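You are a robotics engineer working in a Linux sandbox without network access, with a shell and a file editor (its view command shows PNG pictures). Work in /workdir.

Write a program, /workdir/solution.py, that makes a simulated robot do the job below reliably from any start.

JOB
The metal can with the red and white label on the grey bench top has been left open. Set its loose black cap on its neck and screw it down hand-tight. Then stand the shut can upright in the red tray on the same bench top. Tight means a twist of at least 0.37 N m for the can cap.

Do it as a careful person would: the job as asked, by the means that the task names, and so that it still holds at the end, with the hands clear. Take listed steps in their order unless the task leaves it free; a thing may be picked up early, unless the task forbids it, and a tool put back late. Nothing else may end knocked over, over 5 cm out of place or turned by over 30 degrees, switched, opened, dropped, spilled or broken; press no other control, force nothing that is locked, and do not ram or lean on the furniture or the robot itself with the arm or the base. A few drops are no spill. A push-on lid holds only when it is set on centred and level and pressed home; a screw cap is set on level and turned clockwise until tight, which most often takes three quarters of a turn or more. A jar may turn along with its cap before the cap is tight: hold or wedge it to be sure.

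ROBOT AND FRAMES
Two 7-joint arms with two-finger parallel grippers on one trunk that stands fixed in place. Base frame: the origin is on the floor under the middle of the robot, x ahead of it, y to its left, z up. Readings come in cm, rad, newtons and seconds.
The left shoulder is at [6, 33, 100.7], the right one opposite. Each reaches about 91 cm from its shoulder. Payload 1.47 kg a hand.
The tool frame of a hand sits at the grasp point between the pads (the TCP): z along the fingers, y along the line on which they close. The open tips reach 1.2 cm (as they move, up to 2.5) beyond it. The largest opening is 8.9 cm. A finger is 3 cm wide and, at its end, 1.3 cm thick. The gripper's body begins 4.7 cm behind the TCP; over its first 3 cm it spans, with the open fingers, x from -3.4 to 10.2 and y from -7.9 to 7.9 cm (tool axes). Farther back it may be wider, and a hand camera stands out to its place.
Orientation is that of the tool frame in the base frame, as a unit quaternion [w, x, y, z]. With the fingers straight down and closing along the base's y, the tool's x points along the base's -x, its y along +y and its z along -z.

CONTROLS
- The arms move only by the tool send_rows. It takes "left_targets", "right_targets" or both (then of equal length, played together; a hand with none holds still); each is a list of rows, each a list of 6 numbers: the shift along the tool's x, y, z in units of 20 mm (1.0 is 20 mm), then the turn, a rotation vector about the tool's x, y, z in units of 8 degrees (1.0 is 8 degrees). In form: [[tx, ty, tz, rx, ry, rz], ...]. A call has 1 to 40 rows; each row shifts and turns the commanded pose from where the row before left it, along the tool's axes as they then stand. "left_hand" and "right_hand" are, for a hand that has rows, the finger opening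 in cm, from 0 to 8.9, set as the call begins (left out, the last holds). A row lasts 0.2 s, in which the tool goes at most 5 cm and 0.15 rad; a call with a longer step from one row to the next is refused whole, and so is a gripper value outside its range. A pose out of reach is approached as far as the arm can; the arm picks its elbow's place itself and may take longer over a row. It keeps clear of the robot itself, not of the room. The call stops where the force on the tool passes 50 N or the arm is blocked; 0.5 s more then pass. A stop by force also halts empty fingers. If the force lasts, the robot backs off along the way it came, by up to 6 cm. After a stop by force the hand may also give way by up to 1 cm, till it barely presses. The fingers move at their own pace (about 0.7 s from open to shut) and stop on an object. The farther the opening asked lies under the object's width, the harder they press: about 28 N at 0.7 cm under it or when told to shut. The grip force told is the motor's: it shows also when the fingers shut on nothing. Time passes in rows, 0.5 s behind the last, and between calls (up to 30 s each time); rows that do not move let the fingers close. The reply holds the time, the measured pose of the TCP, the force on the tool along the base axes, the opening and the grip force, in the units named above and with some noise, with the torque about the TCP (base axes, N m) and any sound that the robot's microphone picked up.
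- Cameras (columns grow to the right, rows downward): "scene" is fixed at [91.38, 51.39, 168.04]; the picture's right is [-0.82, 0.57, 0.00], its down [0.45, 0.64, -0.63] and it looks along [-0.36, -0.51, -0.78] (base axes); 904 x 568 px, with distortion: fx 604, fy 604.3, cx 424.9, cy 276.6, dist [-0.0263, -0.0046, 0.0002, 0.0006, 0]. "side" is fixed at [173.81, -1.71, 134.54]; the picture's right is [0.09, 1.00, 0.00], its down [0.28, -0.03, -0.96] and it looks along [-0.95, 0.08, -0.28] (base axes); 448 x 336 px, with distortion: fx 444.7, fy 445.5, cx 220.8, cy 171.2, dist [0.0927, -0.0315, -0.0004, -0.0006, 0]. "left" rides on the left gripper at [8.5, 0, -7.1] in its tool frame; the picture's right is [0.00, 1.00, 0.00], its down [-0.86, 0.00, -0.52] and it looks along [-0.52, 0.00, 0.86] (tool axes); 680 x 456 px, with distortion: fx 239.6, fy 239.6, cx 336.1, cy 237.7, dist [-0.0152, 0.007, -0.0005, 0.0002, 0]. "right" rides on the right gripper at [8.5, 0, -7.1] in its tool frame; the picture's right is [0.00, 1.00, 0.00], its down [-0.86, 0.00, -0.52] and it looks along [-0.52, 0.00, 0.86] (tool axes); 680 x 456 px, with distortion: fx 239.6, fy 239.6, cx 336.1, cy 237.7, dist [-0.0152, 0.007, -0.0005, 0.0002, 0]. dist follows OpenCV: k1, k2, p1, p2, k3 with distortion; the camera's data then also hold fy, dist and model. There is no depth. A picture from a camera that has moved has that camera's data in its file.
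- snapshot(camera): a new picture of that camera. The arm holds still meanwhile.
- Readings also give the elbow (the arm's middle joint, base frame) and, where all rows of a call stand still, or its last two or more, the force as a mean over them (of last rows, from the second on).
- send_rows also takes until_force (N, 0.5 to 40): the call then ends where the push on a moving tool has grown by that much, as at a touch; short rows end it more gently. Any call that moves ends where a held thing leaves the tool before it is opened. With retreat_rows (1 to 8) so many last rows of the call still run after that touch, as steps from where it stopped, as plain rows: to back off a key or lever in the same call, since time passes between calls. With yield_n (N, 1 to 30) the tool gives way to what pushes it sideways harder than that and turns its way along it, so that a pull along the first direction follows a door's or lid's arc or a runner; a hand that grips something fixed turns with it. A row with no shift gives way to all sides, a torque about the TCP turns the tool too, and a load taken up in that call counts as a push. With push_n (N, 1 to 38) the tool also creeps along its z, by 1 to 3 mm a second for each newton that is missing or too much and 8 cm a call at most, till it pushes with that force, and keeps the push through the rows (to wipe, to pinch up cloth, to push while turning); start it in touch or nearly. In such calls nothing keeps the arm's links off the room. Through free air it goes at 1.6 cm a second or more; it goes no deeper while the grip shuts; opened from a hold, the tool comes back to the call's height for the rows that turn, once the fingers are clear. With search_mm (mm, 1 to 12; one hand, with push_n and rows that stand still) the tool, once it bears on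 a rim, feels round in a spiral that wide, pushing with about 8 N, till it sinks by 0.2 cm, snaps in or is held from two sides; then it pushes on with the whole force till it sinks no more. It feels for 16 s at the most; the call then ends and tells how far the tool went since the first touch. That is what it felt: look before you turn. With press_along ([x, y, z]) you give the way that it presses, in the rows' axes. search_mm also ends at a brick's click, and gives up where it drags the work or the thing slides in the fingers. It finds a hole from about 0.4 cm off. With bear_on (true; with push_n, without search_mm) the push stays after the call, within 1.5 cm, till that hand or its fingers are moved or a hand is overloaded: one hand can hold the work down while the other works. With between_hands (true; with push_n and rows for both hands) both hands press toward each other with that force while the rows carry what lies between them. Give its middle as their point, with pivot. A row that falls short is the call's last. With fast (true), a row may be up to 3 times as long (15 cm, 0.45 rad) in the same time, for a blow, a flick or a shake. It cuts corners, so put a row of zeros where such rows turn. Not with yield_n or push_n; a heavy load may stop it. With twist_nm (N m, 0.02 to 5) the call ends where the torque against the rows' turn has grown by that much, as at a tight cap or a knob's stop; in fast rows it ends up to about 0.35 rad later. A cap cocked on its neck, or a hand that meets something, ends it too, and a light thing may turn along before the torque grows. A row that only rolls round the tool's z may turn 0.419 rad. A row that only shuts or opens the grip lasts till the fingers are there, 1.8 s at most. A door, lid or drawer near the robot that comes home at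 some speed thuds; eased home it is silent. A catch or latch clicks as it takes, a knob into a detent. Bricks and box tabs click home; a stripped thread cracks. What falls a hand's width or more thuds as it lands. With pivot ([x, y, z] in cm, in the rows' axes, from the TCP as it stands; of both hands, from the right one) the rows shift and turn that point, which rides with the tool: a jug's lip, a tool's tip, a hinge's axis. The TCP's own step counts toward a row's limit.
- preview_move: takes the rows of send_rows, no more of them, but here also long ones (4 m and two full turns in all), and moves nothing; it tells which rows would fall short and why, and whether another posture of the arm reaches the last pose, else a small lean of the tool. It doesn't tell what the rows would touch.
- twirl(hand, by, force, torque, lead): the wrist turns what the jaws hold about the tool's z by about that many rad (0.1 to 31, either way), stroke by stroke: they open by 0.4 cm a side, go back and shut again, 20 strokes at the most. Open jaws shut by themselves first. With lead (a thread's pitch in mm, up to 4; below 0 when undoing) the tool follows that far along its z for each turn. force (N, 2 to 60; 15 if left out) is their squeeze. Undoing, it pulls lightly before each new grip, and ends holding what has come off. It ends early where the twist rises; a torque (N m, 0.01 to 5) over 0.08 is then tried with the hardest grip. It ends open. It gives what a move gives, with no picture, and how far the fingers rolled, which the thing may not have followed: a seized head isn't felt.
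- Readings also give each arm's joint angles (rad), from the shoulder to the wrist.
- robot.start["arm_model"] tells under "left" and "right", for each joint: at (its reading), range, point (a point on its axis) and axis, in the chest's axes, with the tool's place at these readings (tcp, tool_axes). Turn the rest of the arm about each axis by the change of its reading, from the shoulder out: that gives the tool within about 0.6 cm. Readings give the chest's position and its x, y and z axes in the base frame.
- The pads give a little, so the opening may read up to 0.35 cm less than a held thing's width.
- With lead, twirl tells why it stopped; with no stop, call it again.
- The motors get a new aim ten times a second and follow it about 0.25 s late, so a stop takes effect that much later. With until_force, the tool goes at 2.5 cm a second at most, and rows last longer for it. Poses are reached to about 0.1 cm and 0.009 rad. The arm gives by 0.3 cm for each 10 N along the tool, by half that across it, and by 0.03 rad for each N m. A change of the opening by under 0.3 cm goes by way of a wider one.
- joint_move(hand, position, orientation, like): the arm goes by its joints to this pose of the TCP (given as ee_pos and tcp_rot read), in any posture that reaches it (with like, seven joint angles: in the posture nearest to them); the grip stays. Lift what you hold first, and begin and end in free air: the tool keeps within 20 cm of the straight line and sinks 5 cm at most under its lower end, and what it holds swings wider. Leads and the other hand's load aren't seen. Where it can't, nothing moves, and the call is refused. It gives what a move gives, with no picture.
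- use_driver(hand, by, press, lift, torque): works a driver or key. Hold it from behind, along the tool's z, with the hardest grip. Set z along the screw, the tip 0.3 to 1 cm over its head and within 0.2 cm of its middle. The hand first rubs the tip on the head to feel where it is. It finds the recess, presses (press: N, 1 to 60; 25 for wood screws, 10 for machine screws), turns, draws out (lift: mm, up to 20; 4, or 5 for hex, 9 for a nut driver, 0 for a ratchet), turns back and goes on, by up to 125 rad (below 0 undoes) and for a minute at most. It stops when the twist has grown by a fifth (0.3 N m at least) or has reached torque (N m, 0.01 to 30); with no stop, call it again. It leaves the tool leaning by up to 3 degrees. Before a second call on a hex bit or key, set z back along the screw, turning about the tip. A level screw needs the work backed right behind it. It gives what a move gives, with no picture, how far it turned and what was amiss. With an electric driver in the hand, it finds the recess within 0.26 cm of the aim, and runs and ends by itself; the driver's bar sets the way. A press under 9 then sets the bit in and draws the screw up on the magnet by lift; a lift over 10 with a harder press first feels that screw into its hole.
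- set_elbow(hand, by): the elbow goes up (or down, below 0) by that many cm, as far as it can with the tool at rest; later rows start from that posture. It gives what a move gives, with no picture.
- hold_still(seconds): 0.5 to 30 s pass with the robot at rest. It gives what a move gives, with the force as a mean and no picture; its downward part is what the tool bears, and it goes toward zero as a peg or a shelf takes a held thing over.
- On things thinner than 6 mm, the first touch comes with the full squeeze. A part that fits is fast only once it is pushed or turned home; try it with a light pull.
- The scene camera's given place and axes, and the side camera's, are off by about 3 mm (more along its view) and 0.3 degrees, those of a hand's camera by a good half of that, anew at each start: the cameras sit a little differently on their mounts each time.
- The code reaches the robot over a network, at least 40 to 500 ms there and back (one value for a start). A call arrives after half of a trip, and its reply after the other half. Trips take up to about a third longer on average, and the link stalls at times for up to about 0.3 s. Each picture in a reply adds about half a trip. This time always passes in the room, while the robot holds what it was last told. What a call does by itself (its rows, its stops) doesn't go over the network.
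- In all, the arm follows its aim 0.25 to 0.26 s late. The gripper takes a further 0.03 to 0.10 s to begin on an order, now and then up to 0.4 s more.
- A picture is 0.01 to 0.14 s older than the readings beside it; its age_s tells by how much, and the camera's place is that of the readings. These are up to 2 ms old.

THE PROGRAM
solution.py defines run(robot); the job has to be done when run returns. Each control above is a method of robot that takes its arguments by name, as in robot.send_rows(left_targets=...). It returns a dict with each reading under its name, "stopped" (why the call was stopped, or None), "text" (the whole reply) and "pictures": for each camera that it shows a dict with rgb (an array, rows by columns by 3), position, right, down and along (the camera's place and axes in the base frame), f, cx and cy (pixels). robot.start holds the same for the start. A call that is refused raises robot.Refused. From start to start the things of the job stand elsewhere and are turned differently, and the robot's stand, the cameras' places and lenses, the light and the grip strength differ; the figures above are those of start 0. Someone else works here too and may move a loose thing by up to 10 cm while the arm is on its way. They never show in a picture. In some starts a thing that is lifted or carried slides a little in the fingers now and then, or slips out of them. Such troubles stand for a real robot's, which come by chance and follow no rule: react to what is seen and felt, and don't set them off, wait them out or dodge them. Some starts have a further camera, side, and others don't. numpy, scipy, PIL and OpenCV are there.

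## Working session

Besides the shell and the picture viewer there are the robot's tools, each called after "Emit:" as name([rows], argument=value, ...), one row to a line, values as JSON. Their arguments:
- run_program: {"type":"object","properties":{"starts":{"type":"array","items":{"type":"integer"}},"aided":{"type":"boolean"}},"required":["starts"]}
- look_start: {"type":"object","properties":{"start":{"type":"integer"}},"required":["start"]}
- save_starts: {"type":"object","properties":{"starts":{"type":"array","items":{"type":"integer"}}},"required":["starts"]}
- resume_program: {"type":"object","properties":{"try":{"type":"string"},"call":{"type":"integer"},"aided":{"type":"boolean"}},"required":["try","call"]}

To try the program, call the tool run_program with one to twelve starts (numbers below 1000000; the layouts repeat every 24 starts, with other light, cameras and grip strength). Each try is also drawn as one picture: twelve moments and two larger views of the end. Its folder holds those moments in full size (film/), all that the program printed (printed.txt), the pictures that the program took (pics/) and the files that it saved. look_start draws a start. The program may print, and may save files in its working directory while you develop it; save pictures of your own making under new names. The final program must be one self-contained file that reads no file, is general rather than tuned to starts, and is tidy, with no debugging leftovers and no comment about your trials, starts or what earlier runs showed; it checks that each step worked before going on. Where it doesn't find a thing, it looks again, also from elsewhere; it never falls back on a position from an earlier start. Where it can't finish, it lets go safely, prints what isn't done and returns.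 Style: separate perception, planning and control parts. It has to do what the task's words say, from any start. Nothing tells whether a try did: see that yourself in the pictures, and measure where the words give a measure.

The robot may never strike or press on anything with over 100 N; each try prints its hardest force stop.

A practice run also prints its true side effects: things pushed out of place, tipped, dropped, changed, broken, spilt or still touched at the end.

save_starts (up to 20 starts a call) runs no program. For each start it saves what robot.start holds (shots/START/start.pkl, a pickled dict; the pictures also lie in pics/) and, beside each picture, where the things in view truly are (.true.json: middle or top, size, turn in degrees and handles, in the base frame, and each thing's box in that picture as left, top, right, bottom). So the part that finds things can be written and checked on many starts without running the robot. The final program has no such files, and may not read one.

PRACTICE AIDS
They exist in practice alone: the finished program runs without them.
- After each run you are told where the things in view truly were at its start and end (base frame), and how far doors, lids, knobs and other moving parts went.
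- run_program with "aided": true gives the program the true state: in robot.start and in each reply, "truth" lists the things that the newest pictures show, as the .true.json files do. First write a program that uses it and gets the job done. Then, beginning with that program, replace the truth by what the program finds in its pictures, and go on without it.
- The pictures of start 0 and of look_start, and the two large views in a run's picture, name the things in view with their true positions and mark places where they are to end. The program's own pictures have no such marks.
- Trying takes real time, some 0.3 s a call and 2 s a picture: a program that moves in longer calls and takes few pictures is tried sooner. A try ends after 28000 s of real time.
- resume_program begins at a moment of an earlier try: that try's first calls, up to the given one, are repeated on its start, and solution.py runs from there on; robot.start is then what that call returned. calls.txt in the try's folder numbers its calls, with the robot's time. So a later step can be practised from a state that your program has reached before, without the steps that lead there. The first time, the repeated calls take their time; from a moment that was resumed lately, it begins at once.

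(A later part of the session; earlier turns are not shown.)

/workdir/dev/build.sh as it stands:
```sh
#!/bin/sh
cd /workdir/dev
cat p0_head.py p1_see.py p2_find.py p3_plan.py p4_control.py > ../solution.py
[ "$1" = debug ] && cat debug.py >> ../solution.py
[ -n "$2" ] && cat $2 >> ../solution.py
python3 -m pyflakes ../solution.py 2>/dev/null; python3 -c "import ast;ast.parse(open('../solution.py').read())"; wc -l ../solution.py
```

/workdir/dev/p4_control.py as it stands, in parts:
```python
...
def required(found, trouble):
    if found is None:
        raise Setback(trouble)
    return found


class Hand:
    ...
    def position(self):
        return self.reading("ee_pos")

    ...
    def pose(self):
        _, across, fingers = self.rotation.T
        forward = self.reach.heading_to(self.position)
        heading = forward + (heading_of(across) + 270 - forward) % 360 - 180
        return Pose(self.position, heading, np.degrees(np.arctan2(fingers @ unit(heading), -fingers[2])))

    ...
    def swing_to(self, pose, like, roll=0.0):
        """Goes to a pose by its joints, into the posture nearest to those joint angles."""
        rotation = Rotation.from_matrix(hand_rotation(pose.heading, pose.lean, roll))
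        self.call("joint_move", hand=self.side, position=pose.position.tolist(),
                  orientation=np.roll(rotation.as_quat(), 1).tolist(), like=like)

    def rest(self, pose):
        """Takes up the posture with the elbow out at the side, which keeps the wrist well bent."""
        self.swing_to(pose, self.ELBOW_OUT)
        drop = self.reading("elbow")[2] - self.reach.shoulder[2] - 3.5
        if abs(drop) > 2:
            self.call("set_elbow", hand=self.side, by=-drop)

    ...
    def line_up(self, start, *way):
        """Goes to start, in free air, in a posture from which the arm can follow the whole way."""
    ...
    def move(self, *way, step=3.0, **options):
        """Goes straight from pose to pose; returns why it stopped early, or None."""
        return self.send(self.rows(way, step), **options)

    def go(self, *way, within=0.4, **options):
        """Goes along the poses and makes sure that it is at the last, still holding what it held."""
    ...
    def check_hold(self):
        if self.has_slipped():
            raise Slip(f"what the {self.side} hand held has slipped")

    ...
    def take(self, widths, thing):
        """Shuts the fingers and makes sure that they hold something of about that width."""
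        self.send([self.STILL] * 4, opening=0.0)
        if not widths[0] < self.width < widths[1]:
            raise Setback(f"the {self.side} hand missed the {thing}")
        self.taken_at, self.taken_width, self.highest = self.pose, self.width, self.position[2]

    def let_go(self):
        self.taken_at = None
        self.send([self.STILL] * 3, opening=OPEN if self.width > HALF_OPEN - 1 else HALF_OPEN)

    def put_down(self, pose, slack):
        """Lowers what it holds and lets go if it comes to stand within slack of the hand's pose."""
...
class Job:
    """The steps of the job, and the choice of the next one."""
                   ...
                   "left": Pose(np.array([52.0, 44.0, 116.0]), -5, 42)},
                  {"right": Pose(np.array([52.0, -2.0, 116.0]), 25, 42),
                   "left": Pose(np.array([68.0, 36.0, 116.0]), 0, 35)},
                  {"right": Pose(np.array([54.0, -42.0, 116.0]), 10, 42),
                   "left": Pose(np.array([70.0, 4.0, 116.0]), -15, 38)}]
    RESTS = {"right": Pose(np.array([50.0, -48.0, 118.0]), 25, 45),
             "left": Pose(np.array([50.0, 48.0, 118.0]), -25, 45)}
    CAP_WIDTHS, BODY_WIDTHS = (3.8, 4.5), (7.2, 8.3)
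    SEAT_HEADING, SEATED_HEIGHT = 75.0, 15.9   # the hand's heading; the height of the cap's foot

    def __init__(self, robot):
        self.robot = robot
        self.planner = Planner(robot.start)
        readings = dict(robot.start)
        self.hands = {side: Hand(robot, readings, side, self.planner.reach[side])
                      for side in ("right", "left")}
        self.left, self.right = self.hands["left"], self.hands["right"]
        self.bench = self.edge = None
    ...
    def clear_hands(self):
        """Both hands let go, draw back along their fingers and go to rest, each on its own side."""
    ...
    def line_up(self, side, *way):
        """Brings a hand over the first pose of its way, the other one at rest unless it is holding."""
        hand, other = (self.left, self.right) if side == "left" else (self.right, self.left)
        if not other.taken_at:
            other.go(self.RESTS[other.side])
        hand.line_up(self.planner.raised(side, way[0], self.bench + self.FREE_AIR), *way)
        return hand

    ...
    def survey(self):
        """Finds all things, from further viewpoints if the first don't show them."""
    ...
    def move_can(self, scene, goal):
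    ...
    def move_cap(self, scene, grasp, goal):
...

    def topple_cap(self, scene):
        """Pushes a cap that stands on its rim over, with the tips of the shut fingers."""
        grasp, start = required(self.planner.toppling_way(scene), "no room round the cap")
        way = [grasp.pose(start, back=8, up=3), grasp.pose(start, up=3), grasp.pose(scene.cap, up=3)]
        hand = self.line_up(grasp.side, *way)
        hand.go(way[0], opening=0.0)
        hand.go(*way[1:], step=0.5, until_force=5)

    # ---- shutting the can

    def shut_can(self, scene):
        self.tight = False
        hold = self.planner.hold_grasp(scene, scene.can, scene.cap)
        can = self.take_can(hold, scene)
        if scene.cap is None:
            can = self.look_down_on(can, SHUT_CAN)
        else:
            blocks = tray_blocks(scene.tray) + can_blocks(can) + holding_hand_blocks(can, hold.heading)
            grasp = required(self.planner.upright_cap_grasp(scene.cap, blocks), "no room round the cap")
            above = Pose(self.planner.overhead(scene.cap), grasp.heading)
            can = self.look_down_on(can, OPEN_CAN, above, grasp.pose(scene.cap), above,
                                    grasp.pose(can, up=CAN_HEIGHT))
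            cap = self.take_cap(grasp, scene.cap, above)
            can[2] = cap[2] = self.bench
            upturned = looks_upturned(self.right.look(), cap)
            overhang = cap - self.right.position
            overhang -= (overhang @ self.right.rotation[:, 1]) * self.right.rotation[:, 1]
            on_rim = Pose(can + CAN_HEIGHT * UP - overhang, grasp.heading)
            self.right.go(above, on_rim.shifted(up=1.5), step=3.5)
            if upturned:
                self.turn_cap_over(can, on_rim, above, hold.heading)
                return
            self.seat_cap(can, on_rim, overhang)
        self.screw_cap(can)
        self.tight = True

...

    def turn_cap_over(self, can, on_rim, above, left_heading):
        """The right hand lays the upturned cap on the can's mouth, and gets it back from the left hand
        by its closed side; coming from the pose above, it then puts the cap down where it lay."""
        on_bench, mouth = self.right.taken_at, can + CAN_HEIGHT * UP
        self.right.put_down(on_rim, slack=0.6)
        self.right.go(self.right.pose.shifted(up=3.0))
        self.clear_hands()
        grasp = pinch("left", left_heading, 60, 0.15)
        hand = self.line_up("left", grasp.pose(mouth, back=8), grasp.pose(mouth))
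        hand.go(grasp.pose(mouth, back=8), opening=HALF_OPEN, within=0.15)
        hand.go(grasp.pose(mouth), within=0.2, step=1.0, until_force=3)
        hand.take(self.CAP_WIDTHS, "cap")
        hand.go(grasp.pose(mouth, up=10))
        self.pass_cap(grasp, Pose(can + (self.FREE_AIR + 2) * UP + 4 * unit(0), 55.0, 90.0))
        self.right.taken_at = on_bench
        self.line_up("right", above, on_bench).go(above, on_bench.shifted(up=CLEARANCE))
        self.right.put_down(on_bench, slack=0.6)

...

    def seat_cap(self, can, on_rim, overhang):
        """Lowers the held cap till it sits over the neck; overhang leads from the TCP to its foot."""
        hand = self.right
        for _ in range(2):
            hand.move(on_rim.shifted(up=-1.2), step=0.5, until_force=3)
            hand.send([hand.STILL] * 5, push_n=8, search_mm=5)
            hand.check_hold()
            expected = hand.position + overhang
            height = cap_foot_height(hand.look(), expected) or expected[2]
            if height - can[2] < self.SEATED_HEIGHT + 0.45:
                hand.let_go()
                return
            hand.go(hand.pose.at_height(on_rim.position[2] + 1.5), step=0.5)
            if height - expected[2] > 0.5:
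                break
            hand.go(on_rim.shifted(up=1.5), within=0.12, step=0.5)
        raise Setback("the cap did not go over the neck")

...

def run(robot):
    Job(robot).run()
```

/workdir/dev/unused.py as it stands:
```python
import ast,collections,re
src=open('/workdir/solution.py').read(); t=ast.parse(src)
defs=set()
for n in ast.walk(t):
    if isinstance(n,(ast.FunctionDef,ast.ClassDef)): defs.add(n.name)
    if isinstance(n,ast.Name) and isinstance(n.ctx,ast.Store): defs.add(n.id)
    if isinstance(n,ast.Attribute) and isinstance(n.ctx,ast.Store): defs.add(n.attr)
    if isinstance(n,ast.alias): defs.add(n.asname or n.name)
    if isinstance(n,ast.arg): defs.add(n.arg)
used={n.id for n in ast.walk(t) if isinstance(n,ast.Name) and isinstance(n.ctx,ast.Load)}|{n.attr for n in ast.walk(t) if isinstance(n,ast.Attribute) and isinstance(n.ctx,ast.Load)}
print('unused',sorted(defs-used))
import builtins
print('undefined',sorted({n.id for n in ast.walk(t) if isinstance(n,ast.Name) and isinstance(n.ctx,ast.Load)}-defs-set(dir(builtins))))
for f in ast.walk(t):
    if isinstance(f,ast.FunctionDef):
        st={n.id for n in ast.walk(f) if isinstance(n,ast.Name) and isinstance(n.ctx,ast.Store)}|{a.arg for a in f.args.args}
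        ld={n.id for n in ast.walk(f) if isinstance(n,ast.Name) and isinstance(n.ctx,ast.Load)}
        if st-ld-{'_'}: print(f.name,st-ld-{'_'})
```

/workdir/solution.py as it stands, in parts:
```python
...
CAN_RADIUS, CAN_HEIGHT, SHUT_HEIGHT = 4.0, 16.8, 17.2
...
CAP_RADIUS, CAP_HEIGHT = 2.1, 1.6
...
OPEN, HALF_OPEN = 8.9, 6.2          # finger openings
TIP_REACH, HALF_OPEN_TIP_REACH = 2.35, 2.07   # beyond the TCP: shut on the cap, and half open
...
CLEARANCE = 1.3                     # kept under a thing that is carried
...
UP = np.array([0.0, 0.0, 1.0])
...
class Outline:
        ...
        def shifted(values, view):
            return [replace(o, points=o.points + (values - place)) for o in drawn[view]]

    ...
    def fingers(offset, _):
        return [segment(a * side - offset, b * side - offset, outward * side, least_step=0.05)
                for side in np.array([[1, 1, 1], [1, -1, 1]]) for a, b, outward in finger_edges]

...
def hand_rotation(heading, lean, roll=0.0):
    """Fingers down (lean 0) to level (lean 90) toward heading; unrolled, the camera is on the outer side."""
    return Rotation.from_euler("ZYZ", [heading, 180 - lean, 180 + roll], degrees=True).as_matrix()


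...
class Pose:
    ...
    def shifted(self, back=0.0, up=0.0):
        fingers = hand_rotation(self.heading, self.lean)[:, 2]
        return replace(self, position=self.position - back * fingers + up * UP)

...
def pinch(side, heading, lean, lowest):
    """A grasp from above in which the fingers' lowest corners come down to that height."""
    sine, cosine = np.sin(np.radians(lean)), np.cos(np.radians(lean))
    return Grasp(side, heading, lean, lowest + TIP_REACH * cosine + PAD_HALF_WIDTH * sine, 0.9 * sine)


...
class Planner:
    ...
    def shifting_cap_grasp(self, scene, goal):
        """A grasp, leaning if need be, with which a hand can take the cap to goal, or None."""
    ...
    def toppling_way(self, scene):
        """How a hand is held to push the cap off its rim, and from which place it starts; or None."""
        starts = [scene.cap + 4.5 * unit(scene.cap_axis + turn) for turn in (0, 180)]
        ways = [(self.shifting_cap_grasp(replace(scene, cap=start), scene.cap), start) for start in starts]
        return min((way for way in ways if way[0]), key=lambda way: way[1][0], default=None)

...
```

```bash
cd /workdir/dev && python3 - <<'E'
s=open('p4_control.py').read()
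i=s.index('    def topple_cap'); j=s.index('    # ---- shutting the can'); s=s[:i]+s[j:]
i=s.index('    def turn_cap_over'); j=s.index('    def seat_cap'); s=s[:i]+s[j:]
new='''
    # ---- righting a cap that has fallen

    def topple_cap(self, scene):
        """Pushes a cap that stands on its rim over, with the tips of the shut fingers."""
        grasp, start = required(self.planner.toppling_way(scene), "no room round the cap")
        way = [grasp.pose(start, back=8, up=3), grasp.pose(start, up=3), grasp.pose(scene.cap, up=3)]
        hand = self.line_up(grasp.side, *way)
        hand.go(way[0], opening=0.0)
        hand.go(*way[1:], step=0.5, until_force=5)

    def turn_cap_over(self, can, on_rim, above, hold):
        """Turns over the upturned cap that the right hand holds, and lays it back on the bench.

        The right hand leaves it on the can's mouth; the left one takes it from there and hands it
        back, closed side first. above is the right hand's pose over the cap's place on the bench.
        """
        left, right = self.left, self.right
        on_bench, mouth = right.taken_at, can + CAN_HEIGHT * UP
        right.put_down(on_rim, slack=0.6)
        right.go(right.pose.shifted(up=3.0))
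        self.clear_hands()
        grasp = pinch("left", hold.heading, 60, 0.15)
        self.line_up("left", grasp.pose(mouth, back=8), grasp.pose(mouth))
        left.go(grasp.pose(mouth, back=8), opening=HALF_OPEN, within=0.15)
        left.go(grasp.pose(mouth), within=0.2, step=1.0, until_force=3)
        left.take(self.CAP_WIDTHS, "cap")
        left.go(grasp.pose(mouth, up=10))
        self.pass_cap(grasp, Pose(can + self.MEETING_OFFSET, self.MEETING_HEADING, 90.0))
        right.taken_at = on_bench
        self.line_up("right", above, on_bench)
        right.go(above, on_bench.shifted(up=CLEARANCE))
        right.put_down(on_bench, slack=0.6)

    def pass_cap(self, grasp, meeting):
        """The left hand, rolled on its side, offers the cap to the right one in the pose meeting."""
        left, right = self.left, self.right
        heading, roll = meeting.heading + 180 + grasp.lean, -90.0
        closed_side = -grasp.position(np.zeros(3)) @ grasp.rotation   # in the left hand's tool frame
        offer = meeting.shifted(back=CAP_HEIGHT - TIP_REACH).position
        offer -= hand_rotation(heading, 90.0, roll) @ closed_side
        left.swing_to(Pose(offer, heading, 90.0), left.ELBOW_OUT, roll)
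        try:
            left.check_hold()
            right.line_up(meeting.shifted(back=14), meeting)
            right.go(meeting.shifted(back=5), within=0.15, opening=HALF_OPEN)
            right.go(meeting, within=0.2, step=1.0, until_force=3)
            right.take(self.CAP_WIDTHS, "cap")
            left.let_go()
        finally:
            right.move(right.pose.shifted(back=10), step=1.5)
            left.rest(self.RESTS["left"])


def run(robot):'''
assert s.count('\n\ndef run(robot):')==1
s=s.replace('\n\ndef run(robot):',new)
s=s.replace("self.turn_cap_over(can, on_rim, above, hold.heading)","self.turn_cap_over(can, on_rim, above, hold)")
a='''the height of the cap's foot
'''
assert s.count(a)==1
s=s.replace(a,a+'''    MEETING_OFFSET, MEETING_HEADING = (4.0, 0.0, 32.0), 55.0   # where the cap changes hands, from the can
''')
open('p4_control.py','w').write(s)
E
./build.sh; awk 'length>110{print FILENAME": "FNR": "length}' ../solution.py; python3 unused.py 2>&1 | tail; tail -75 ../solution.py | head -22
cat > exp25.py <<'E'
def experiment(spy):
    job=Job(spy); job.clear_hands(); sc=job.survey()
    job.move_can(sc,np.array([60.3,-12.2,sc.bench])); job.clear_hands(); sc=job.survey()
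    goal=np.array([65.7,-24.3,sc.bench]); g=job.planner.shifting_cap_grasp(sc,goal)
    if g: job.move_cap(sc,g,goal)
    job.run()
E
./build.sh debug exp25.py
```

```text
1472 ../solution.py
unused ['_', '__init__']
undefined ['refusal', 'setback']
        if not any(hand.call("twirl", hand="right", by=2 * np.pi, force=20, torque=0.3, lead=4)
                   for _ in range(3)):
            raise Setback("the cap turns without getting tight")
        hand.go(Pose(grip - 0.25 * UP, self.SEAT_HEADING), within=0.15, opening=HALF_OPEN)
        hand.take(self.CAP_WIDTHS, "cap")
        twist = 0.0
        for _ in range(20):
            hand.send([[0, 0, 0, 0, 0, 3 / 8]] + [hand.STILL] * 3)
            twist = max(twist, hand.reading("torque")[2])
            if twist > AIMED_TORQUE:
                break
        shut = can + (SHUT_HEIGHT - CAP_HEIGHT) * UP
        height = cap_foot_height(hand.look(), shut) or shut[2]
        hand.let_go()
        if twist < TIGHT_TORQUE + 0.1:
            raise Setback(f"the twist rose to only {twist:.2f} N m")
        if height > shut[2] + 0.5:
            raise Setback("the cap has jammed before it was right down")
        print(f"The cap is tightened to {twist:.2f} N m.")

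    # ---- righting a cap that has fallen

1540 ../solution.py
```

Emit:
run_program(starts=[58], aided=true)

```text
start 58: the program ran to its end; ended at 452 s after 251 calls; force stops 0; side effects: none; picture: runs/047_start58/film.png
truly, at the start (base frame, cm): empty cement can middle [73.4, -10.2, 88.4], turned -84.0 degrees; red parts tray middle [70.0, 6.5, 84.2], turned 8.0 degrees
truly, at the end (base frame, cm): empty cement can middle [69.9, 6.4, 88.8], turned -85.0 degrees; red parts tray middle [70.0, 6.5, 84.2], turned 8.0 degrees; can cap middle [69.9, 6.4, 96.8], turned 6.0 degrees
truly, parts that move: left out button slides from 0 (shut) to 4 (open) mm: -0 at the start, -0 to -0 on the way, -0 at the end; left in button slides from 0 (shut) to 4 (open) mm: -0 at the start, -0 to -0 on the way, -0 at the end; right out button slides from 0 (shut) to 4 (open) mm: -0 at the start, -0 to -0 on the way, -0 at the end; right in button slides from 0 (shut) to 4 (open) mm: -0 at the start, -0 to -0 on the way, -0 at the end
Setback: the left arm cannot follow the planned way
The cap is tightened to 0.67 N m.
Done: the can is shut tight and stands in the tray.
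```

```bash
cd /workdir/dev && ./build.sh debug
```

```text
1534 ../solution.py
```

Emit:
run_program(starts=[49,51,55,60,432,433,434,435,436,437,438,439], aided=true)

```text
start 49: the program ran to its end; ended at 276 s after 117 calls; force stops 0; side effects: none; picture: runs/048_start49/film.png
truly, at the start (base frame, cm): empty cement can middle [58.4, -11.5, 88.4], turned -2.0 degrees; red parts tray middle [65.3, 37.9, 84.2], turned -22.0 degrees; can cap middle [67.0, -25.0, 80.8], turned -90.0 degrees
truly, at the end (base frame, cm): empty cement can middle [65.3, 37.8, 88.8], turned -9.0 degrees; red parts tray middle [65.3, 37.9, 84.2], turned -22.0 degrees; can cap middle [65.3, 37.8, 96.8], turned -5.0 degrees
truly, parts that move: left out button slides from 0 (shut) to 4 (open) mm: -0 at the start, -0 to -0 on the way, -0 at the end; enabling button slides from 0 (shut) to 4 (open) mm: -0 at the start, -0 to -0 on the way, -0 at the end; mode switch turns from 0 (shut) to 60 (open) degrees: 0 at the start, 0 to 0 on the way, 0 at the end
The cap is tightened to 0.68 N m.
Done: the can is shut tight and stands in the tray.

start 51: the program ran to its end; ended at 327 s after 147 calls; force stops 0; side effects: none; picture: runs/048_start51/film.png
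truly, at the start (base frame, cm): empty cement can middle [77.1, 9.1, 88.4], turned -177.0 degrees; red parts tray middle [67.7, 29.2, 84.2], turned -89.0 degrees; can cap middle [67.0, -15.0, 80.8], turned -90.0 degrees
truly, at the end (base frame, cm): empty cement can middle [67.7, 29.3, 88.8], turned -177.0 degrees; red parts tray middle [67.7, 29.2, 84.2], turned -89.0 degrees; can cap middle [67.7, 29.3, 96.8], turned 5.0 degrees
truly, parts that move: left out button slides from 0 (shut) to 4 (open) mm: -0 at the start, -0 to -0 on the way, -0 at the end; enabling button slides from 0 (shut) to 4 (open) mm: -0 at the start, -0 to -0 on the way, -0 at the end
The cap is tightened to 0.67 N m.
Done: the can is shut tight and stands in the tray.

start 55: the program ran to its end; ended at 367 s after 177 calls; force stops 0; side effects: none; picture: runs/048_start55/film.png
truly, at the start (base frame, cm): empty cement can middle [73.7, -5.6, 88.4], turned -4.0 degrees; red parts tray middle [71.4, 38.2, 84.2], turned -15.0 degrees
truly, at the end (base frame, cm): empty cement can middle [71.3, 38.5, 88.8], turned 6.0 degrees; red parts tray middle [71.4, 38.2, 84.2], turned -15.0 degrees; can cap middle [71.3, 38.5, 96.8], turned 9.0 degrees
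truly, parts that move: left out button slides from 0 (shut) to 4 (open) mm: -0 at the start, -0 to -0 on the way, -0 at the end; enabling button slides from 0 (shut) to 4 (open) mm: -0 at the start, -0 to -0 on the way, -0 at the end; mode switch turns from 0 (shut) to 60 (open) degrees: 0 at the start, 0 to 0 on the way, 0 at the end
The cap is tightened to 0.63 N m.
Done: the can is shut tight and stands in the tray.

start 60: the program ran to its end; ended at 325 s after 147 calls; force stops 0; side effects: none; picture: runs/048_start60/film.png
truly, at the start (base frame, cm): empty cement can middle [83.6, -0.6, 88.4], turned 136.0 degrees; red parts tray middle [71.0, 47.4, 84.2], turned -54.0 degrees
truly, at the end (base frame, cm): empty cement can middle [71.3, 47.3, 88.8], turned 132.0 degrees; red parts tray middle [71.0, 47.4, 84.2], turned -54.0 degrees; can cap middle [71.3, 47.3, 96.8], turned 1.0 degrees
truly, parts that move: left out button slides from 0 (shut) to 4 (open) mm: -0 at the start, -0 to -0 on the way, -0 at the end; enabling button slides from 0 (shut) to 4 (open) mm: -0 at the start, -0 to -0 on the way, -0 at the end; mode switch turns from 0 (shut) to 60 (open) degrees: 0 at the start, 0 to 0 on the way, 0 at the end
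The cap is tightened to 0.65 N m.
Done: the can is shut tight and stands in the tray.

start 432: the program ran to its end; ended at 312 s after 140 calls; force stops 0; side effects: none; picture: runs/048_start432/film.png
truly, at the start (base frame, cm): empty cement can middle [78.3, -5.5, 88.4], turned -178.0 degrees; red parts tray middle [73.1, 27.4, 84.2], turned 119.0 degrees
truly, at the end (base frame, cm): empty cement can middle [73.2, 27.6, 88.8], turned -178.0 degrees; red parts tray middle [73.1, 27.4, 84.2], turned 119.0 degrees; can cap middle [73.2, 27.6, 96.8], turned 7.0 degrees
truly, parts that move: left out button slides from 0 (shut) to 4 (open) mm: -0 at the start, -0 to -0 on the way, -0 at the end; enabling button slides from 0 (shut) to 4 (open) mm: -0 at the start, -0 to -0 on the way, -0 at the end; mode switch turns from 0 (shut) to 60 (open) degrees: 0 at the start, 0 to 0 on the way, 0 at the end
The cap is tightened to 0.65 N m.
Done: the can is shut tight and stands in the tray.

start 433: the program ran to its end; ended at 242 s after 116 calls; force stops 0; side effects: none; picture: runs/048_start433/film.png
truly, at the start (base frame, cm): empty cement can middle [58.4, -11.5, 88.4], turned -2.0 degrees; red parts tray middle [65.3, 37.9, 84.2], turned -22.0 degrees
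truly, at the end (base frame, cm): empty cement can middle [65.3, 38.0, 88.8], turned 4.0 degrees; red parts tray middle [65.3, 37.9, 84.2], turned -22.0 degrees; can cap middle [65.3, 38.0, 96.8], turned 8.0 degrees
truly, parts that move: left out button slides from 0 (shut) to 4 (open) mm: -0 at the start, -0 to -0 on the way, -0 at the end; enabling button slides from 0 (shut) to 4 (open) mm: -0 at the start, -0 to -0 on the way, -0 at the end; mode switch turns from 0 (shut) to 60 (open) degrees: 0 at the start, 0 to 0 on the way, 0 at the end
The cap is tightened to 0.69 N m.
Done: the can is shut tight and stands in the tray.

start 434: the program ran to its end; ended at 300 s after 141 calls; force stops 0; side effects: none; picture: runs/048_start434/film.png
truly, at the start (base frame, cm): empty cement can middle [75.6, -1.4, 88.4], turned -69.0 degrees; red parts tray middle [71.0, 28.3, 84.2], turned -109.0 degrees
truly, at the end (base frame, cm): empty cement can middle [70.8, 28.4, 88.8], turned -69.0 degrees; red parts tray middle [71.0, 28.3, 84.2], turned -109.0 degrees; can cap middle [70.8, 28.4, 96.8], turned 5.0 degrees
truly, parts that move: left out button slides from 0 (shut) to 4 (open) mm: -0 at the start, -0 to -0 on the way, -0 at the end; enabling button slides from 0 (shut) to 4 (open) mm: -0 at the start, -0 to -0 on the way, -0 at the end; mode switch turns from 0 (shut) to 60 (open) degrees: 0 at the start, 0 to 0 on the way, 0 at the end
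The cap is tightened to 0.70 N m.
Done: the can is shut tight and stands in the tray.

start 435: the program ran to its end; ended at 321 s after 147 calls; force stops 0; side effects: none; picture: runs/048_start435/film.png
truly, at the start (base frame, cm): empty cement can middle [77.1, 9.1, 88.4], turned -177.0 degrees; red parts tray middle [67.7, 29.2, 84.2], turned -89.0 degrees
truly, at the end (base frame, cm): empty cement can middle [67.6, 29.1, 88.8], turned -178.0 degrees; red parts tray middle [67.7, 29.2, 84.2], turned -89.0 degrees; can cap middle [67.6, 29.1, 96.8], turned 7.0 degrees
truly, parts that move: left out button slides from 0 (shut) to 4 (open) mm: -0 at the start, -0 to -0 on the way, -0 at the end; enabling button slides from 0 (shut) to 4 (open) mm: -0 at the start, -0 to -0 on the way, -0 at the end
The cap is tightened to 0.65 N m.
Done: the can is shut tight and stands in the tray.

start 436: the program ran to its end; ended at 358 s after 189 calls; force stops 0; side effects: none; picture: runs/048_start436/film.png
truly, at the start (base frame, cm): empty cement can middle [88.1, -1.5, 88.4], turned -7.0 degrees; red parts tray middle [70.9, 22.6, 84.2], turned -43.0 degrees
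truly, at the end (base frame, cm): empty cement can middle [70.8, 22.7, 88.8], turned -22.0 degrees; red parts tray middle [70.9, 22.6, 84.2], turned -43.0 degrees; can cap middle [70.8, 22.7, 96.7], turned -5.0 degrees
truly, parts that move: left out button slides from 0 (shut) to 4 (open) mm: -0 at the start, -0 to -0 on the way, -0 at the end
Setback: what the right hand held has slipped
The cap is tightened to 0.66 N m.
Setback: what the left hand held has slipped
Done: the can is shut tight and stands in the tray.

start 437: the program ran to its end; ended at 285 s after 140 calls; force stops 0; side effects: none; picture: runs/048_start437/film.png
truly, at the start (base frame, cm): empty cement can middle [71.9, 2.2, 88.4], turned 33.0 degrees; red parts tray middle [72.0, 37.5, 84.2], turned 77.0 degrees
truly, at the end (base frame, cm): empty cement can middle [72.0, 37.8, 88.8], turned 34.0 degrees; red parts tray middle [72.0, 37.5, 84.2], turned 77.0 degrees; can cap middle [72.0, 37.8, 96.8], turned 7.0 degrees
truly, parts that move: left out button slides from 0 (shut) to 4 (open) mm: -0 at the start, -0 to -0 on the way, -0 at the end; enabling button slides from 0 (shut) to 4 (open) mm: -0 at the start, -0 to -0 on the way, -0 at the end; mode switch turns from 0 (shut) to 60 (open) degrees: 0 at the start, 0 to 0 on the way, 0 at the end
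The cap is tightened to 0.62 N m.
Done: the can is shut tight and stands in the tray.

start 438: the program ran to its end; ended at 339 s after 140 calls; force stops 0; side effects: none; picture: runs/048_start438/film.png
truly, at the start (base frame, cm): empty cement can middle [81.4, -7.7, 88.4], turned 77.0 degrees; red parts tray middle [66.1, 33.0, 84.2], turned 35.0 degrees
truly, at the end (base frame, cm): empty cement can middle [66.1, 33.1, 88.8], turned 80.0 degrees; red parts tray middle [66.1, 33.0, 84.2], turned 35.0 degrees; can cap middle [66.1, 33.1, 96.8], turned 12.0 degrees
truly, parts that move: left out button slides from 0 (shut) to 4 (open) mm: -0 at the start, -0 to -0 on the way, -0 at the end; enabling button slides from 0 (shut) to 4 (open) mm: -0 at the start, -0 to -0 on the way, -0 at the end; mode switch turns from 0 (shut) to 60 (open) degrees: 0 at the start, 0 to 0 on the way, 0 at the end
The cap is tightened to 0.66 N m.
Done: the can is shut tight and stands in the tray.

start 439: the program ran to its end; ended at 319 s after 172 calls; force stops 0; side effects: none; picture: runs/048_start439/film.png
truly, at the start (base frame, cm): empty cement can middle [73.7, -5.6, 88.4], turned -4.0 degrees; red parts tray middle [71.4, 38.2, 84.2], turned -15.0 degrees
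truly, at the end (base frame, cm): empty cement can middle [71.2, 38.6, 88.8], turned -22.0 degrees; red parts tray middle [71.4, 38.2, 84.2], turned -15.0 degrees; can cap middle [71.2, 38.6, 96.8], turned -9.0 degrees
truly, parts that move: left out button slides from 0 (shut) to 4 (open) mm: -0 at the start, -0 to -0 on the way, -0 at the end; enabling button slides from 0 (shut) to 4 (open) mm: -0 at the start, -0 to -0 on the way, -0 at the end; mode switch turns from 0 (shut) to 60 (open) degrees: 0 at the start, 0 to 0 on the way, 0 at the end
The cap is tightened to 0.61 N m.
Setback: the can has slid down in the fingers
Done: the can is shut tight and stands in the tray.
```

```bash
cd /workdir/dev && ./build.sh && wc -l ../solution.py && cp ../solution.py final_v3.py && python3 -m py_compile ../solution.py && grep -n -i -E "truth|debug|open\(|imwrite|\.save\(|start [0-9]|trial" ../solution.py | head -30
```

```text
1472 ../solution.py
1472 ../solution.py
347:def looks_open(view, foot):
```

```bash
cd /workdir && sed -n 1,420p solution.py
```

```text
"""Screw the loose cap onto the can, then stand the can in the red tray.

The left hand holds the can on the bench, where the right hand can reach its neck from straight
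above; the right hand sets the cap on and screws it tight; the left hand then carries the can to
the tray. The scene is surveyed anew between the steps, and the next step follows from what is seen.

Lengths are in cm, in the base frame; angles are in degrees.
"""
from contextlib import suppress
from dataclasses import dataclass, replace
from itertools import product

import cv2
import numpy as np
from scipy import ndimage
from scipy.spatial.transform import Rotation

# ----------------------------------------------------------------------------- things and robot

CAN_RADIUS, CAN_HEIGHT, SHUT_HEIGHT = 4.0, 16.8, 17.2
COLLAR_RADIUS, NECK_RADIUS, MOUTH_RADIUS = 2.15, 1.83, 1.6
CAP_RADIUS, CAP_HEIGHT = 2.1, 1.6
# Profiles of the round things: the radius and the height of each edge.
BODY_PROFILE = [(CAN_RADIUS, 0.6), (CAN_RADIUS, 11.6), (NECK_RADIUS, 15.0)]
NECK_PROFILE = [(NECK_RADIUS, 15.2), (NECK_RADIUS, CAN_HEIGHT)]
CAP_PROFILE = [(2.06, 0.0), (2.06, 1.4), (1.9, CAP_HEIGHT)]
SHUT_TOP_PROFILE = [(COLLAR_RADIUS, 14.95), (2.06, SHUT_HEIGHT - 0.2), (1.9, SHUT_HEIGHT)]
TRAY_HALF, TRAY_FOOT_HALF, TRAY_HEIGHT, TRAY_FLOOR = (12.0, 8.0), (11.3, 7.3), 8.5, 0.4

USUAL_BENCH_HEIGHT = 80.0                     # first guess; the height is then measured
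BENCH_AREA = ((42.0, 104.0), (-62.0, 72.0))   # x and y ranges searched for things

OPEN, HALF_OPEN = 8.9, 6.2          # finger openings
TIP_REACH, HALF_OPEN_TIP_REACH = 2.35, 2.07   # beyond the TCP: shut on the cap, and half open
PAD_HALF_WIDTH = 1.5
CLEARANCE = 1.3                     # kept under a thing that is carried
TIGHT_TORQUE, AIMED_TORQUE = 0.37, 0.6  # N m

UP = np.array([0.0, 0.0, 1.0])


def unit(heading):
    """The level unit vector with this heading."""
    angle = np.radians(heading)
    return np.stack([np.cos(angle), np.sin(angle), 0.0 * angle], -1)


def heading_of(vector):
    return np.degrees(np.arctan2(vector[1], vector[0]))


def apart(a, b):
    """Distance between two places, seen from above."""
    return float(np.hypot(a[0] - b[0], a[1] - b[1]))


# ----------------------------------------------------------------------------------- perception

class View:
    """A picture with the place and the lens of its camera."""

    def __init__(self, picture, position=None, axes=None):
        self.rgb = np.ascontiguousarray(picture["rgb"])
        self.position = np.asarray(picture["position"] if position is None else position, float)
        self.axes = np.array([picture[k] for k in ("right", "down", "along")] if axes is None else axes)
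        self.focal = np.array([picture["f"], picture.get("fy", picture["f"])], float)
        self.centre = np.array([picture["cx"], picture["cy"]], float)
        self.distortion = np.asarray(picture.get("dist", np.zeros(5)), float)
        colour = self.rgb.astype(np.float32)
        self.grey = cv2.GaussianBlur(colour, (0, 0), 0.6).max(2)   # red counts as bright
        self.shade = np.log(self.grey + 25.0)
        red = colour[..., 0]
        self.redness = cv2.GaussianBlur((red - colour[..., 1:].max(2)) / (red + 10.0), (0, 0), 0.8)

    def project(self, points):
        local = (np.asarray(points, float) - self.position) @ self.axes.T
        depth = np.maximum(local[..., 2], 1e-3)
        x, y = np.clip(local[..., 0] / depth, -2, 2), np.clip(local[..., 1] / depth, -2, 2)
        k1, k2, p1, p2, k3 = self.distortion
        r2 = x * x + y * y
        near = np.minimum(r2, 3.2)
        gain = 1 + near * (k1 + near * (k2 + near * k3))
        u = x * gain + 2 * p1 * x * y + p2 * (r2 + 2 * x * x)
        v = y * gain + 2 * p2 * x * y + p1 * (r2 + 2 * y * y)
        return np.stack([u, v], -1) * self.focal + self.centre

    def shows(self, pixels, margin=2):
        height, width = self.grey.shape
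        return ((pixels >= margin) & (pixels <= [width - 1 - margin, height - 1 - margin])).all(-1)

    @staticmethod
    def sample(image, pixels):
        pixels = pixels.astype(np.float32)
        return cv2.remap(image, pixels[..., 0], pixels[..., 1], cv2.INTER_LINEAR,
                         borderMode=cv2.BORDER_REPLICATE)


@dataclass
class Outline:
    """Points on an edge of a model, with directions along it and out of the thing."""
    points: np.ndarray
    along: np.ndarray
    outward: np.ndarray
    contrast: int = 1        # 1: brighter outside, -1: darker outside, 0: either
    image: str = "shade"
    least_step: float = 0.02  # change per pixel that counts as an edge


def find_edge_points(view, outline, reach):
    """For each outline point: the nearby edge's pixel, the normal there, and if there is one."""
    pixels = view.project(outline.points)
    tangent = view.project(outline.points + 0.02 * outline.along) - pixels
    normal = np.stack([tangent[:, 1], -tangent[:, 0]], -1)
    normal /= np.linalg.norm(normal, axis=1, keepdims=True) + 1e-9
    outward = view.project(outline.points + 0.02 * outline.outward) - pixels
    normal *= np.where((outward * normal).sum(1) < 0, -1, 1)[:, None]
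    offsets = np.arange(-reach - 1, reach + 1.01, 0.5)
    lines = pixels[:, None] + offsets[:, None] * normal[:, None]
    profile = view.sample(getattr(view, outline.image), lines)
    slope = (profile[:, 2:] - profile[:, :-2])
    slope = slope * outline.contrast if outline.contrast else np.abs(slope)
    offsets = offsets[2:-2]
    before, here, after = slope[:, :-2], slope[:, 1:-1], slope[:, 2:]
    peaks = np.where((here >= before) & (here > after), here, 0.0)
    best = (peaks * (1 - 0.5 * (offsets / reach) ** 2)).argmax(1)
    row = np.arange(len(pixels))
    a, b, c = before[row, best], here[row, best], after[row, best]
    shift = offsets[best] + 0.25 * np.clip((c - a) / np.maximum(2 * b - a - c, 1e-6), -1, 1)
    found = (peaks[row, best] > outline.least_step) & view.shows(pixels)
    return pixels + shift[:, None] * normal, normal, found


def fit_outlines(views, model, guess, spread, reaches=(5, 3, 2, 2), tolerance=1.0):
    """Fits the parameters of model(parameters, view) -> outlines to the edges in the views.

    spread tells how far each parameter may be from its guess. Returns the parameters and, for
    each view and outline, the share of the outline that lies on an edge.
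    """
    guess = np.asarray(guess, float)
    parameters = guess.copy()

    def misses(values, edges):
        return [[((view.project(outline.points) - pixels) * normal).sum(1)
                 for outline, (pixels, normal, _) in zip(model(values, view), found)]
                for view, found in zip(views, edges)]

    for reach in reaches:
        edges = [[find_edge_points(view, outline, reach) for outline in model(parameters, view)]
                 for view in views]
        valid = np.concatenate([found for row in edges for _, _, found in row])

        def flat(values):
            return np.concatenate([miss for row in misses(values, edges) for miss in row])[valid]

        miss = flat(parameters)
        jacobian = np.stack([(flat(parameters + step) - miss) / 0.01
                             for step in 0.01 * np.eye(len(guess))], -1)
        prior = np.diag(1.0 / np.asarray(spread, float) ** 2)
        change = np.zeros(len(guess))
        for scale in np.geomspace(reach, 0.25 * reach, 6):
            weighted = jacobian.T / (1 + ((miss + jacobian @ change) / scale) ** 2) ** 2
            change = -np.linalg.solve(weighted @ jacobian + prior,
                                      weighted @ miss + prior @ (parameters - guess))
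        parameters = parameters + change
    support = []
    for view, view_misses, view_edges in zip(views, misses(parameters, edges), edges):
        distance = np.linalg.norm(model(parameters, view)[0].points.mean(0) - view.position)
        slack = max(tolerance, 0.12 * view.focal[0] / distance)
        support.append([np.mean(found & (np.abs(miss) < slack))
                        for miss, (_, _, found) in zip(view_misses, view_edges)])
    return parameters, np.array(support)


def segment(a, b, outward, count=12, **looks):
    a, b = np.asarray(a, float), np.asarray(b, float)
    along = np.tile((b - a) / np.linalg.norm(b - a), (count, 1))
    return Outline(np.linspace(a, b, count), along, np.tile(outward, (count, 1)), **looks)


def arc(centre, radius, headings, **looks):
    return Outline(centre + radius * unit(headings), unit(headings + 90), unit(headings), **looks)


def ring(centre, radius, height):
    return centre + radius * unit(np.arange(0, 360, 10.0)) + height * UP


def silhouette(view, corners, count=60, **looks):
    """The outline of the convex body that these points span."""
    pixels = view.project(corners)
    order = cv2.convexHull(pixels.astype(np.float32), returnPoints=False).ravel()
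    order = np.append(order, order[0])
    way = np.append(0, np.cumsum(np.linalg.norm(np.diff(pixels[order], axis=0), axis=1)))
    stops = (np.arange(count) + 0.5) / count * way[-1]
    points = np.stack([np.interp(stops, way, corners[order, i]) for i in range(3)], -1)
    side = np.clip(np.searchsorted(way, stops), 1, len(order) - 1)
    along = corners[order[side]] - corners[order[side - 1]]
    along /= np.linalg.norm(along, axis=1, keepdims=True) + 1e-9
    return Outline(points, along, points - corners.mean(0), **looks)


def fit_body(views, outlines_at, guess, spread, reaches=(3, 2, 2)):
    """Fits a body's place; outlines_at(place, view) gives its outlines. Returns place, support."""
    place = np.asarray(guess, float)
    for reach in reaches:
        drawn = {view: outlines_at(place, view) for view in views}

        def shifted(values, view):
            return [replace(o, points=o.points + (values - place)) for o in drawn[view]]

        place, support = fit_outlines(views, shifted, place, spread, (reach,))
    return place, support


def camera_mount(picture, hand_position, hand_rotation):
    """A hand camera's place and axes in the tool frame, set right by where it sees the open fingers."""
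    finger_edges = [((0.99, 4.5, 1.11), (-1.21, 4.5, 1.11), (0, 0, 1)),
                    ((-1.53, 4.5, 0.64), (-1.55, 4.5, -1.86), (-1, 0, 0)),
                    ((1.39, 5.28, 0.94), (1.39, 5.28, -0.26), (0, 1, 0)),
                    ((1.39, 4.85, 1.15), (1.39, 5.2, 1.15), (0, 0, 1)),
                    ((1.39, 5.37, -0.86), (1.39, 5.38, -2.56), (0, 1, 0))]
    view = View(picture)
    view.position = (view.position - hand_position) @ hand_rotation
    view.axes = view.axes @ hand_rotation

    def fingers(offset, _):
        return [segment(a * side - offset, b * side - offset, outward * side, least_step=0.05)
                for side in np.array([[1, 1, 1], [1, -1, 1]]) for a, b, outward in finger_edges]

    offset, support = fit_outlines([view], fingers, np.zeros(3), [0.3] * 3, (12, 6, 3, 3))
    return view.position + offset * (support.mean() > 0.7), view.axes


class Map:
    """A level grid onto which pictures are drawn as if seen from straight above."""

    def __init__(self, step, near=None, radius=5.0):
        area = BENCH_AREA if near is None else [(c - radius, c + radius) for c in near[:2]]
        self.step = step
        self.x, self.y = np.meshgrid(*[np.arange(*span, step) for span in area], indexing="ij")

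    def draw(self, view, image, height):
        """The image as it falls on the plane at that height, and where the view covers it."""
        pixels = view.project(np.stack([self.x, self.y, np.full_like(self.x, height)], -1))
        return view.sample(image, pixels), view.shows(pixels)

    def kernel_axes(self, radius):
        cells = int(radius / self.step) + 1
        return np.mgrid[-cells:cells + 1, -cells:cells + 1] * self.step

    def peaks(self, score, count, height):
        tops = np.flatnonzero((score == ndimage.maximum_filter(score, int(2 / self.step) + 1))
                              & (score > 0))
        tops = tops[np.argsort(-score.flat[tops])[:count]]
        return [np.array([self.x.flat[i], self.y.flat[i], height]) for i in tops]


def dark_discs(view, radius, height, near, count=6):
    """Likely middles of a level disc of that radius and height that is darker than its border."""
    grid = Map(0.12, near)
    shade, shown = grid.draw(view, view.shade, height)
    slope_x, slope_y = np.gradient(shade, grid.step)
    weight = shown / (np.hypot(slope_x, slope_y) + 0.3).astype(np.float32)
    x, y = grid.kernel_axes(radius + 0.5)
    distance = np.hypot(x, y) + 1e-9
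    border = np.exp(-((distance - radius + 0.05) / 0.1) ** 2)
    border /= border.sum() * distance
    match = cv2.filter2D(slope_x * weight, -1, border * x) + cv2.filter2D(slope_y * weight, -1, border * y)
    return grid.peaks(match, count, height)


def turned_body(foot, profile):
    return np.vstack([ring(foot, radius, height) for radius, height in profile])


def covered(view, corners, points):
    """Which of the points lie, in the picture, within the outline of a convex body."""
    hull = cv2.convexHull(view.project(corners).astype(np.float32))
    return np.array([cv2.pointPolygonTest(hull, tuple(pixel), True) > -1 for pixel in view.project(points)])


def near_side(view, centre, spread=50):
    return heading_of(view.position - centre) + np.linspace(-spread, spread, 21)


def can_body_outline(foot, view, top):
    """The outline of the can's body, as far as its top, given by a profile, doesn't hide it."""
    body = silhouette(view, turned_body(foot, BODY_PROFILE), contrast=0, least_step=0.015)
    free = ~covered(view, turned_body(foot, top), body.points)
    return replace(body, points=body.points[free], along=body.along[free], outward=body.outward[free])


def cap_outlines(foot, view):
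    return [silhouette(view, turned_body(foot, CAP_PROFILE), least_step=0.06)]


def open_can_outlines(foot, view):
    top, all_round = foot + CAN_HEIGHT * UP, np.arange(0, 360, 6.0)
    return [arc(top, MOUTH_RADIUS, all_round, least_step=0.03),
            arc(top, NECK_RADIUS + 0.04, all_round, contrast=-1),
            can_body_outline(foot, view, NECK_PROFILE)]


def open_can_side_outlines(foot, view):
    neck = silhouette(view, turned_body(foot, NECK_PROFILE), 40, contrast=0)
    upper = neck.points[:, 2] > foot[2] + NECK_PROFILE[0][1] + 0.05
    return [replace(neck, points=neck.points[upper], along=neck.along[upper], outward=neck.outward[upper]),
            can_body_outline(foot, view, NECK_PROFILE)]


def shut_can_outlines(foot, view):
    return [silhouette(view, turned_body(foot, SHUT_TOP_PROFILE), least_step=0.04),
            can_body_outline(foot, view, SHUT_TOP_PROFILE)]


def brightness(view, points):
    return float(np.median(view.sample(view.grey, view.project(points)[None])))


def wall_brightness(view, foot, radius, height):
    return brightness(view, foot + radius * unit(near_side(view, foot)) + height * UP)


def neck_brightness(view, foot):
    """How bright the can is where the cap goes, relative to its shoulder; None from straight above."""
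    if apart(view.position, foot) < 0.4 * (view.position[2] - foot[2] - CAN_HEIGHT):
        return None
    return wall_brightness(view, foot, 1.95, 16.1) / wall_brightness(view, foot, 3.0, 13.4)


def has_dark_mouth(view, foot):
    middle, rim = (brightness(view, ring(foot, radius, CAN_HEIGHT)) for radius in (0.7, 1.72))
    return middle < 0.8 * rim


def looks_black(view, foot):
    inside = min(wall_brightness(view, foot, CAP_RADIUS, 0.7), brightness(view, ring(foot, 1, CAP_HEIGHT)))
    return inside < 0.6 * brightness(view, ring(foot, CAP_RADIUS + 2.5, 0))


def looks_upturned(view, foot):
    """Tells if a slanted view shows the cap's dark inner wall where its flat top should be."""
    top, near = foot + CAP_HEIGHT * UP, unit(near_side(view, foot, 40))
    return brightness(view, top - 1.2 * near) < 0.75 * brightness(view, top + 0.7 * near)


def looks_open(view, foot):
    return has_dark_mouth(view, foot) and (neck_brightness(view, foot) or 1) > 0.4


def looks_shut(view, foot):
    neck = neck_brightness(view, foot)
    return not has_dark_mouth(view, foot) if neck is None else neck < 0.45


@dataclass
class Looks:
    """How a thing is recognised: by a dark disc near its top, its outlines and its shades."""
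    disc_radius: float
    disc_height: float
    outlines: object
    shades: object
    least_support: float


LOOSE_CAP = Looks(CAP_RADIUS, 1.0, cap_outlines, looks_black, 0.65)
OPEN_CAN = Looks(MOUTH_RADIUS, CAN_HEIGHT, open_can_outlines, looks_open, 0.5)
SHUT_CAN = Looks(CAP_RADIUS + 0.1, 16.2, shut_can_outlines, looks_shut, 0.55)


def sighting(view, looks, guess, height_spread):
    """The place close to the guess at which one view shows the thing, with its support; or None."""
    top = guess + looks.disc_height * UP
    if not view.shows(view.project(top)):
        return None
    reach = max(4, round(0.6 * view.focal[0] / np.linalg.norm(top - view.position)))
    foot, support = fit_body([view], looks.outlines, guess, [1, 1, height_spread], (reach, 3, 2))
    if support.mean() > looks.least_support and looks.shades(view, foot):
        return foot, support.mean()
    return None


def find_thing(views, looks, floor, near=None, height_spread=0.01):
    """The middle of the thing's foot, which stands at the height floor, or None.

    Where there is more than one view, what one of them suggests has to show in another as well.
    """
    def sightings(pairs):
        return [(view, *seen) for view, guess in pairs
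                if (seen := sighting(view, looks, guess, height_spread))]

    def guesses(view):
        discs = dark_discs(view, looks.disc_radius, floor + looks.disc_height, near)
        return [np.append(place[:2], floor) for place in discs + ([] if near is None else [near])]

    clues = sightings((view, guess) for view in views for guess in guesses(view))
    groups = [[(own, foot, support)] + sightings((view, foot) for view in views if view is not own)
              for own, foot, support in clues]
    groups = [group for group in groups if len(group) >= min(2, len(views))]
    best = max(groups, key=lambda group: sum(support for _, _, support in group), default=None)
    return best and np.append(np.mean([foot[:2] for _, foot, _ in best], axis=0), floor)


def find_cap_on_rim(views, bench):
    """The place of a cap that stands on its rim and the heading of its axis, or None."""
    def looks(heading):
        turn = Rotation.from_euler("ZY", [heading, 90], degrees=True)
        corners = turn.apply(turned_body(-CAP_HEIGHT / 2 * UP, CAP_PROFILE)) + CAP_RADIUS * UP
        return Looks(1.5, CAP_RADIUS, lambda foot, view: [silhouette(view, foot + corners, least_step=0.06)],
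                     looks_black, 0.7)

    def support(place, heading):
        return sum(seen[1] for view in views if (seen := sighting(view, looks(heading), place, 0.01)))

    found = [(find_thing(views, looks(heading), bench), heading) for heading in range(0, 180, 15)]
    return max((pair for pair in found if pair[0] is not None), key=lambda pair: support(*pair), default=None)


def refine_can_from_side(view, guess, shut):
    """The can's place as seen from beside it, or None if it isn't near the guess."""
```

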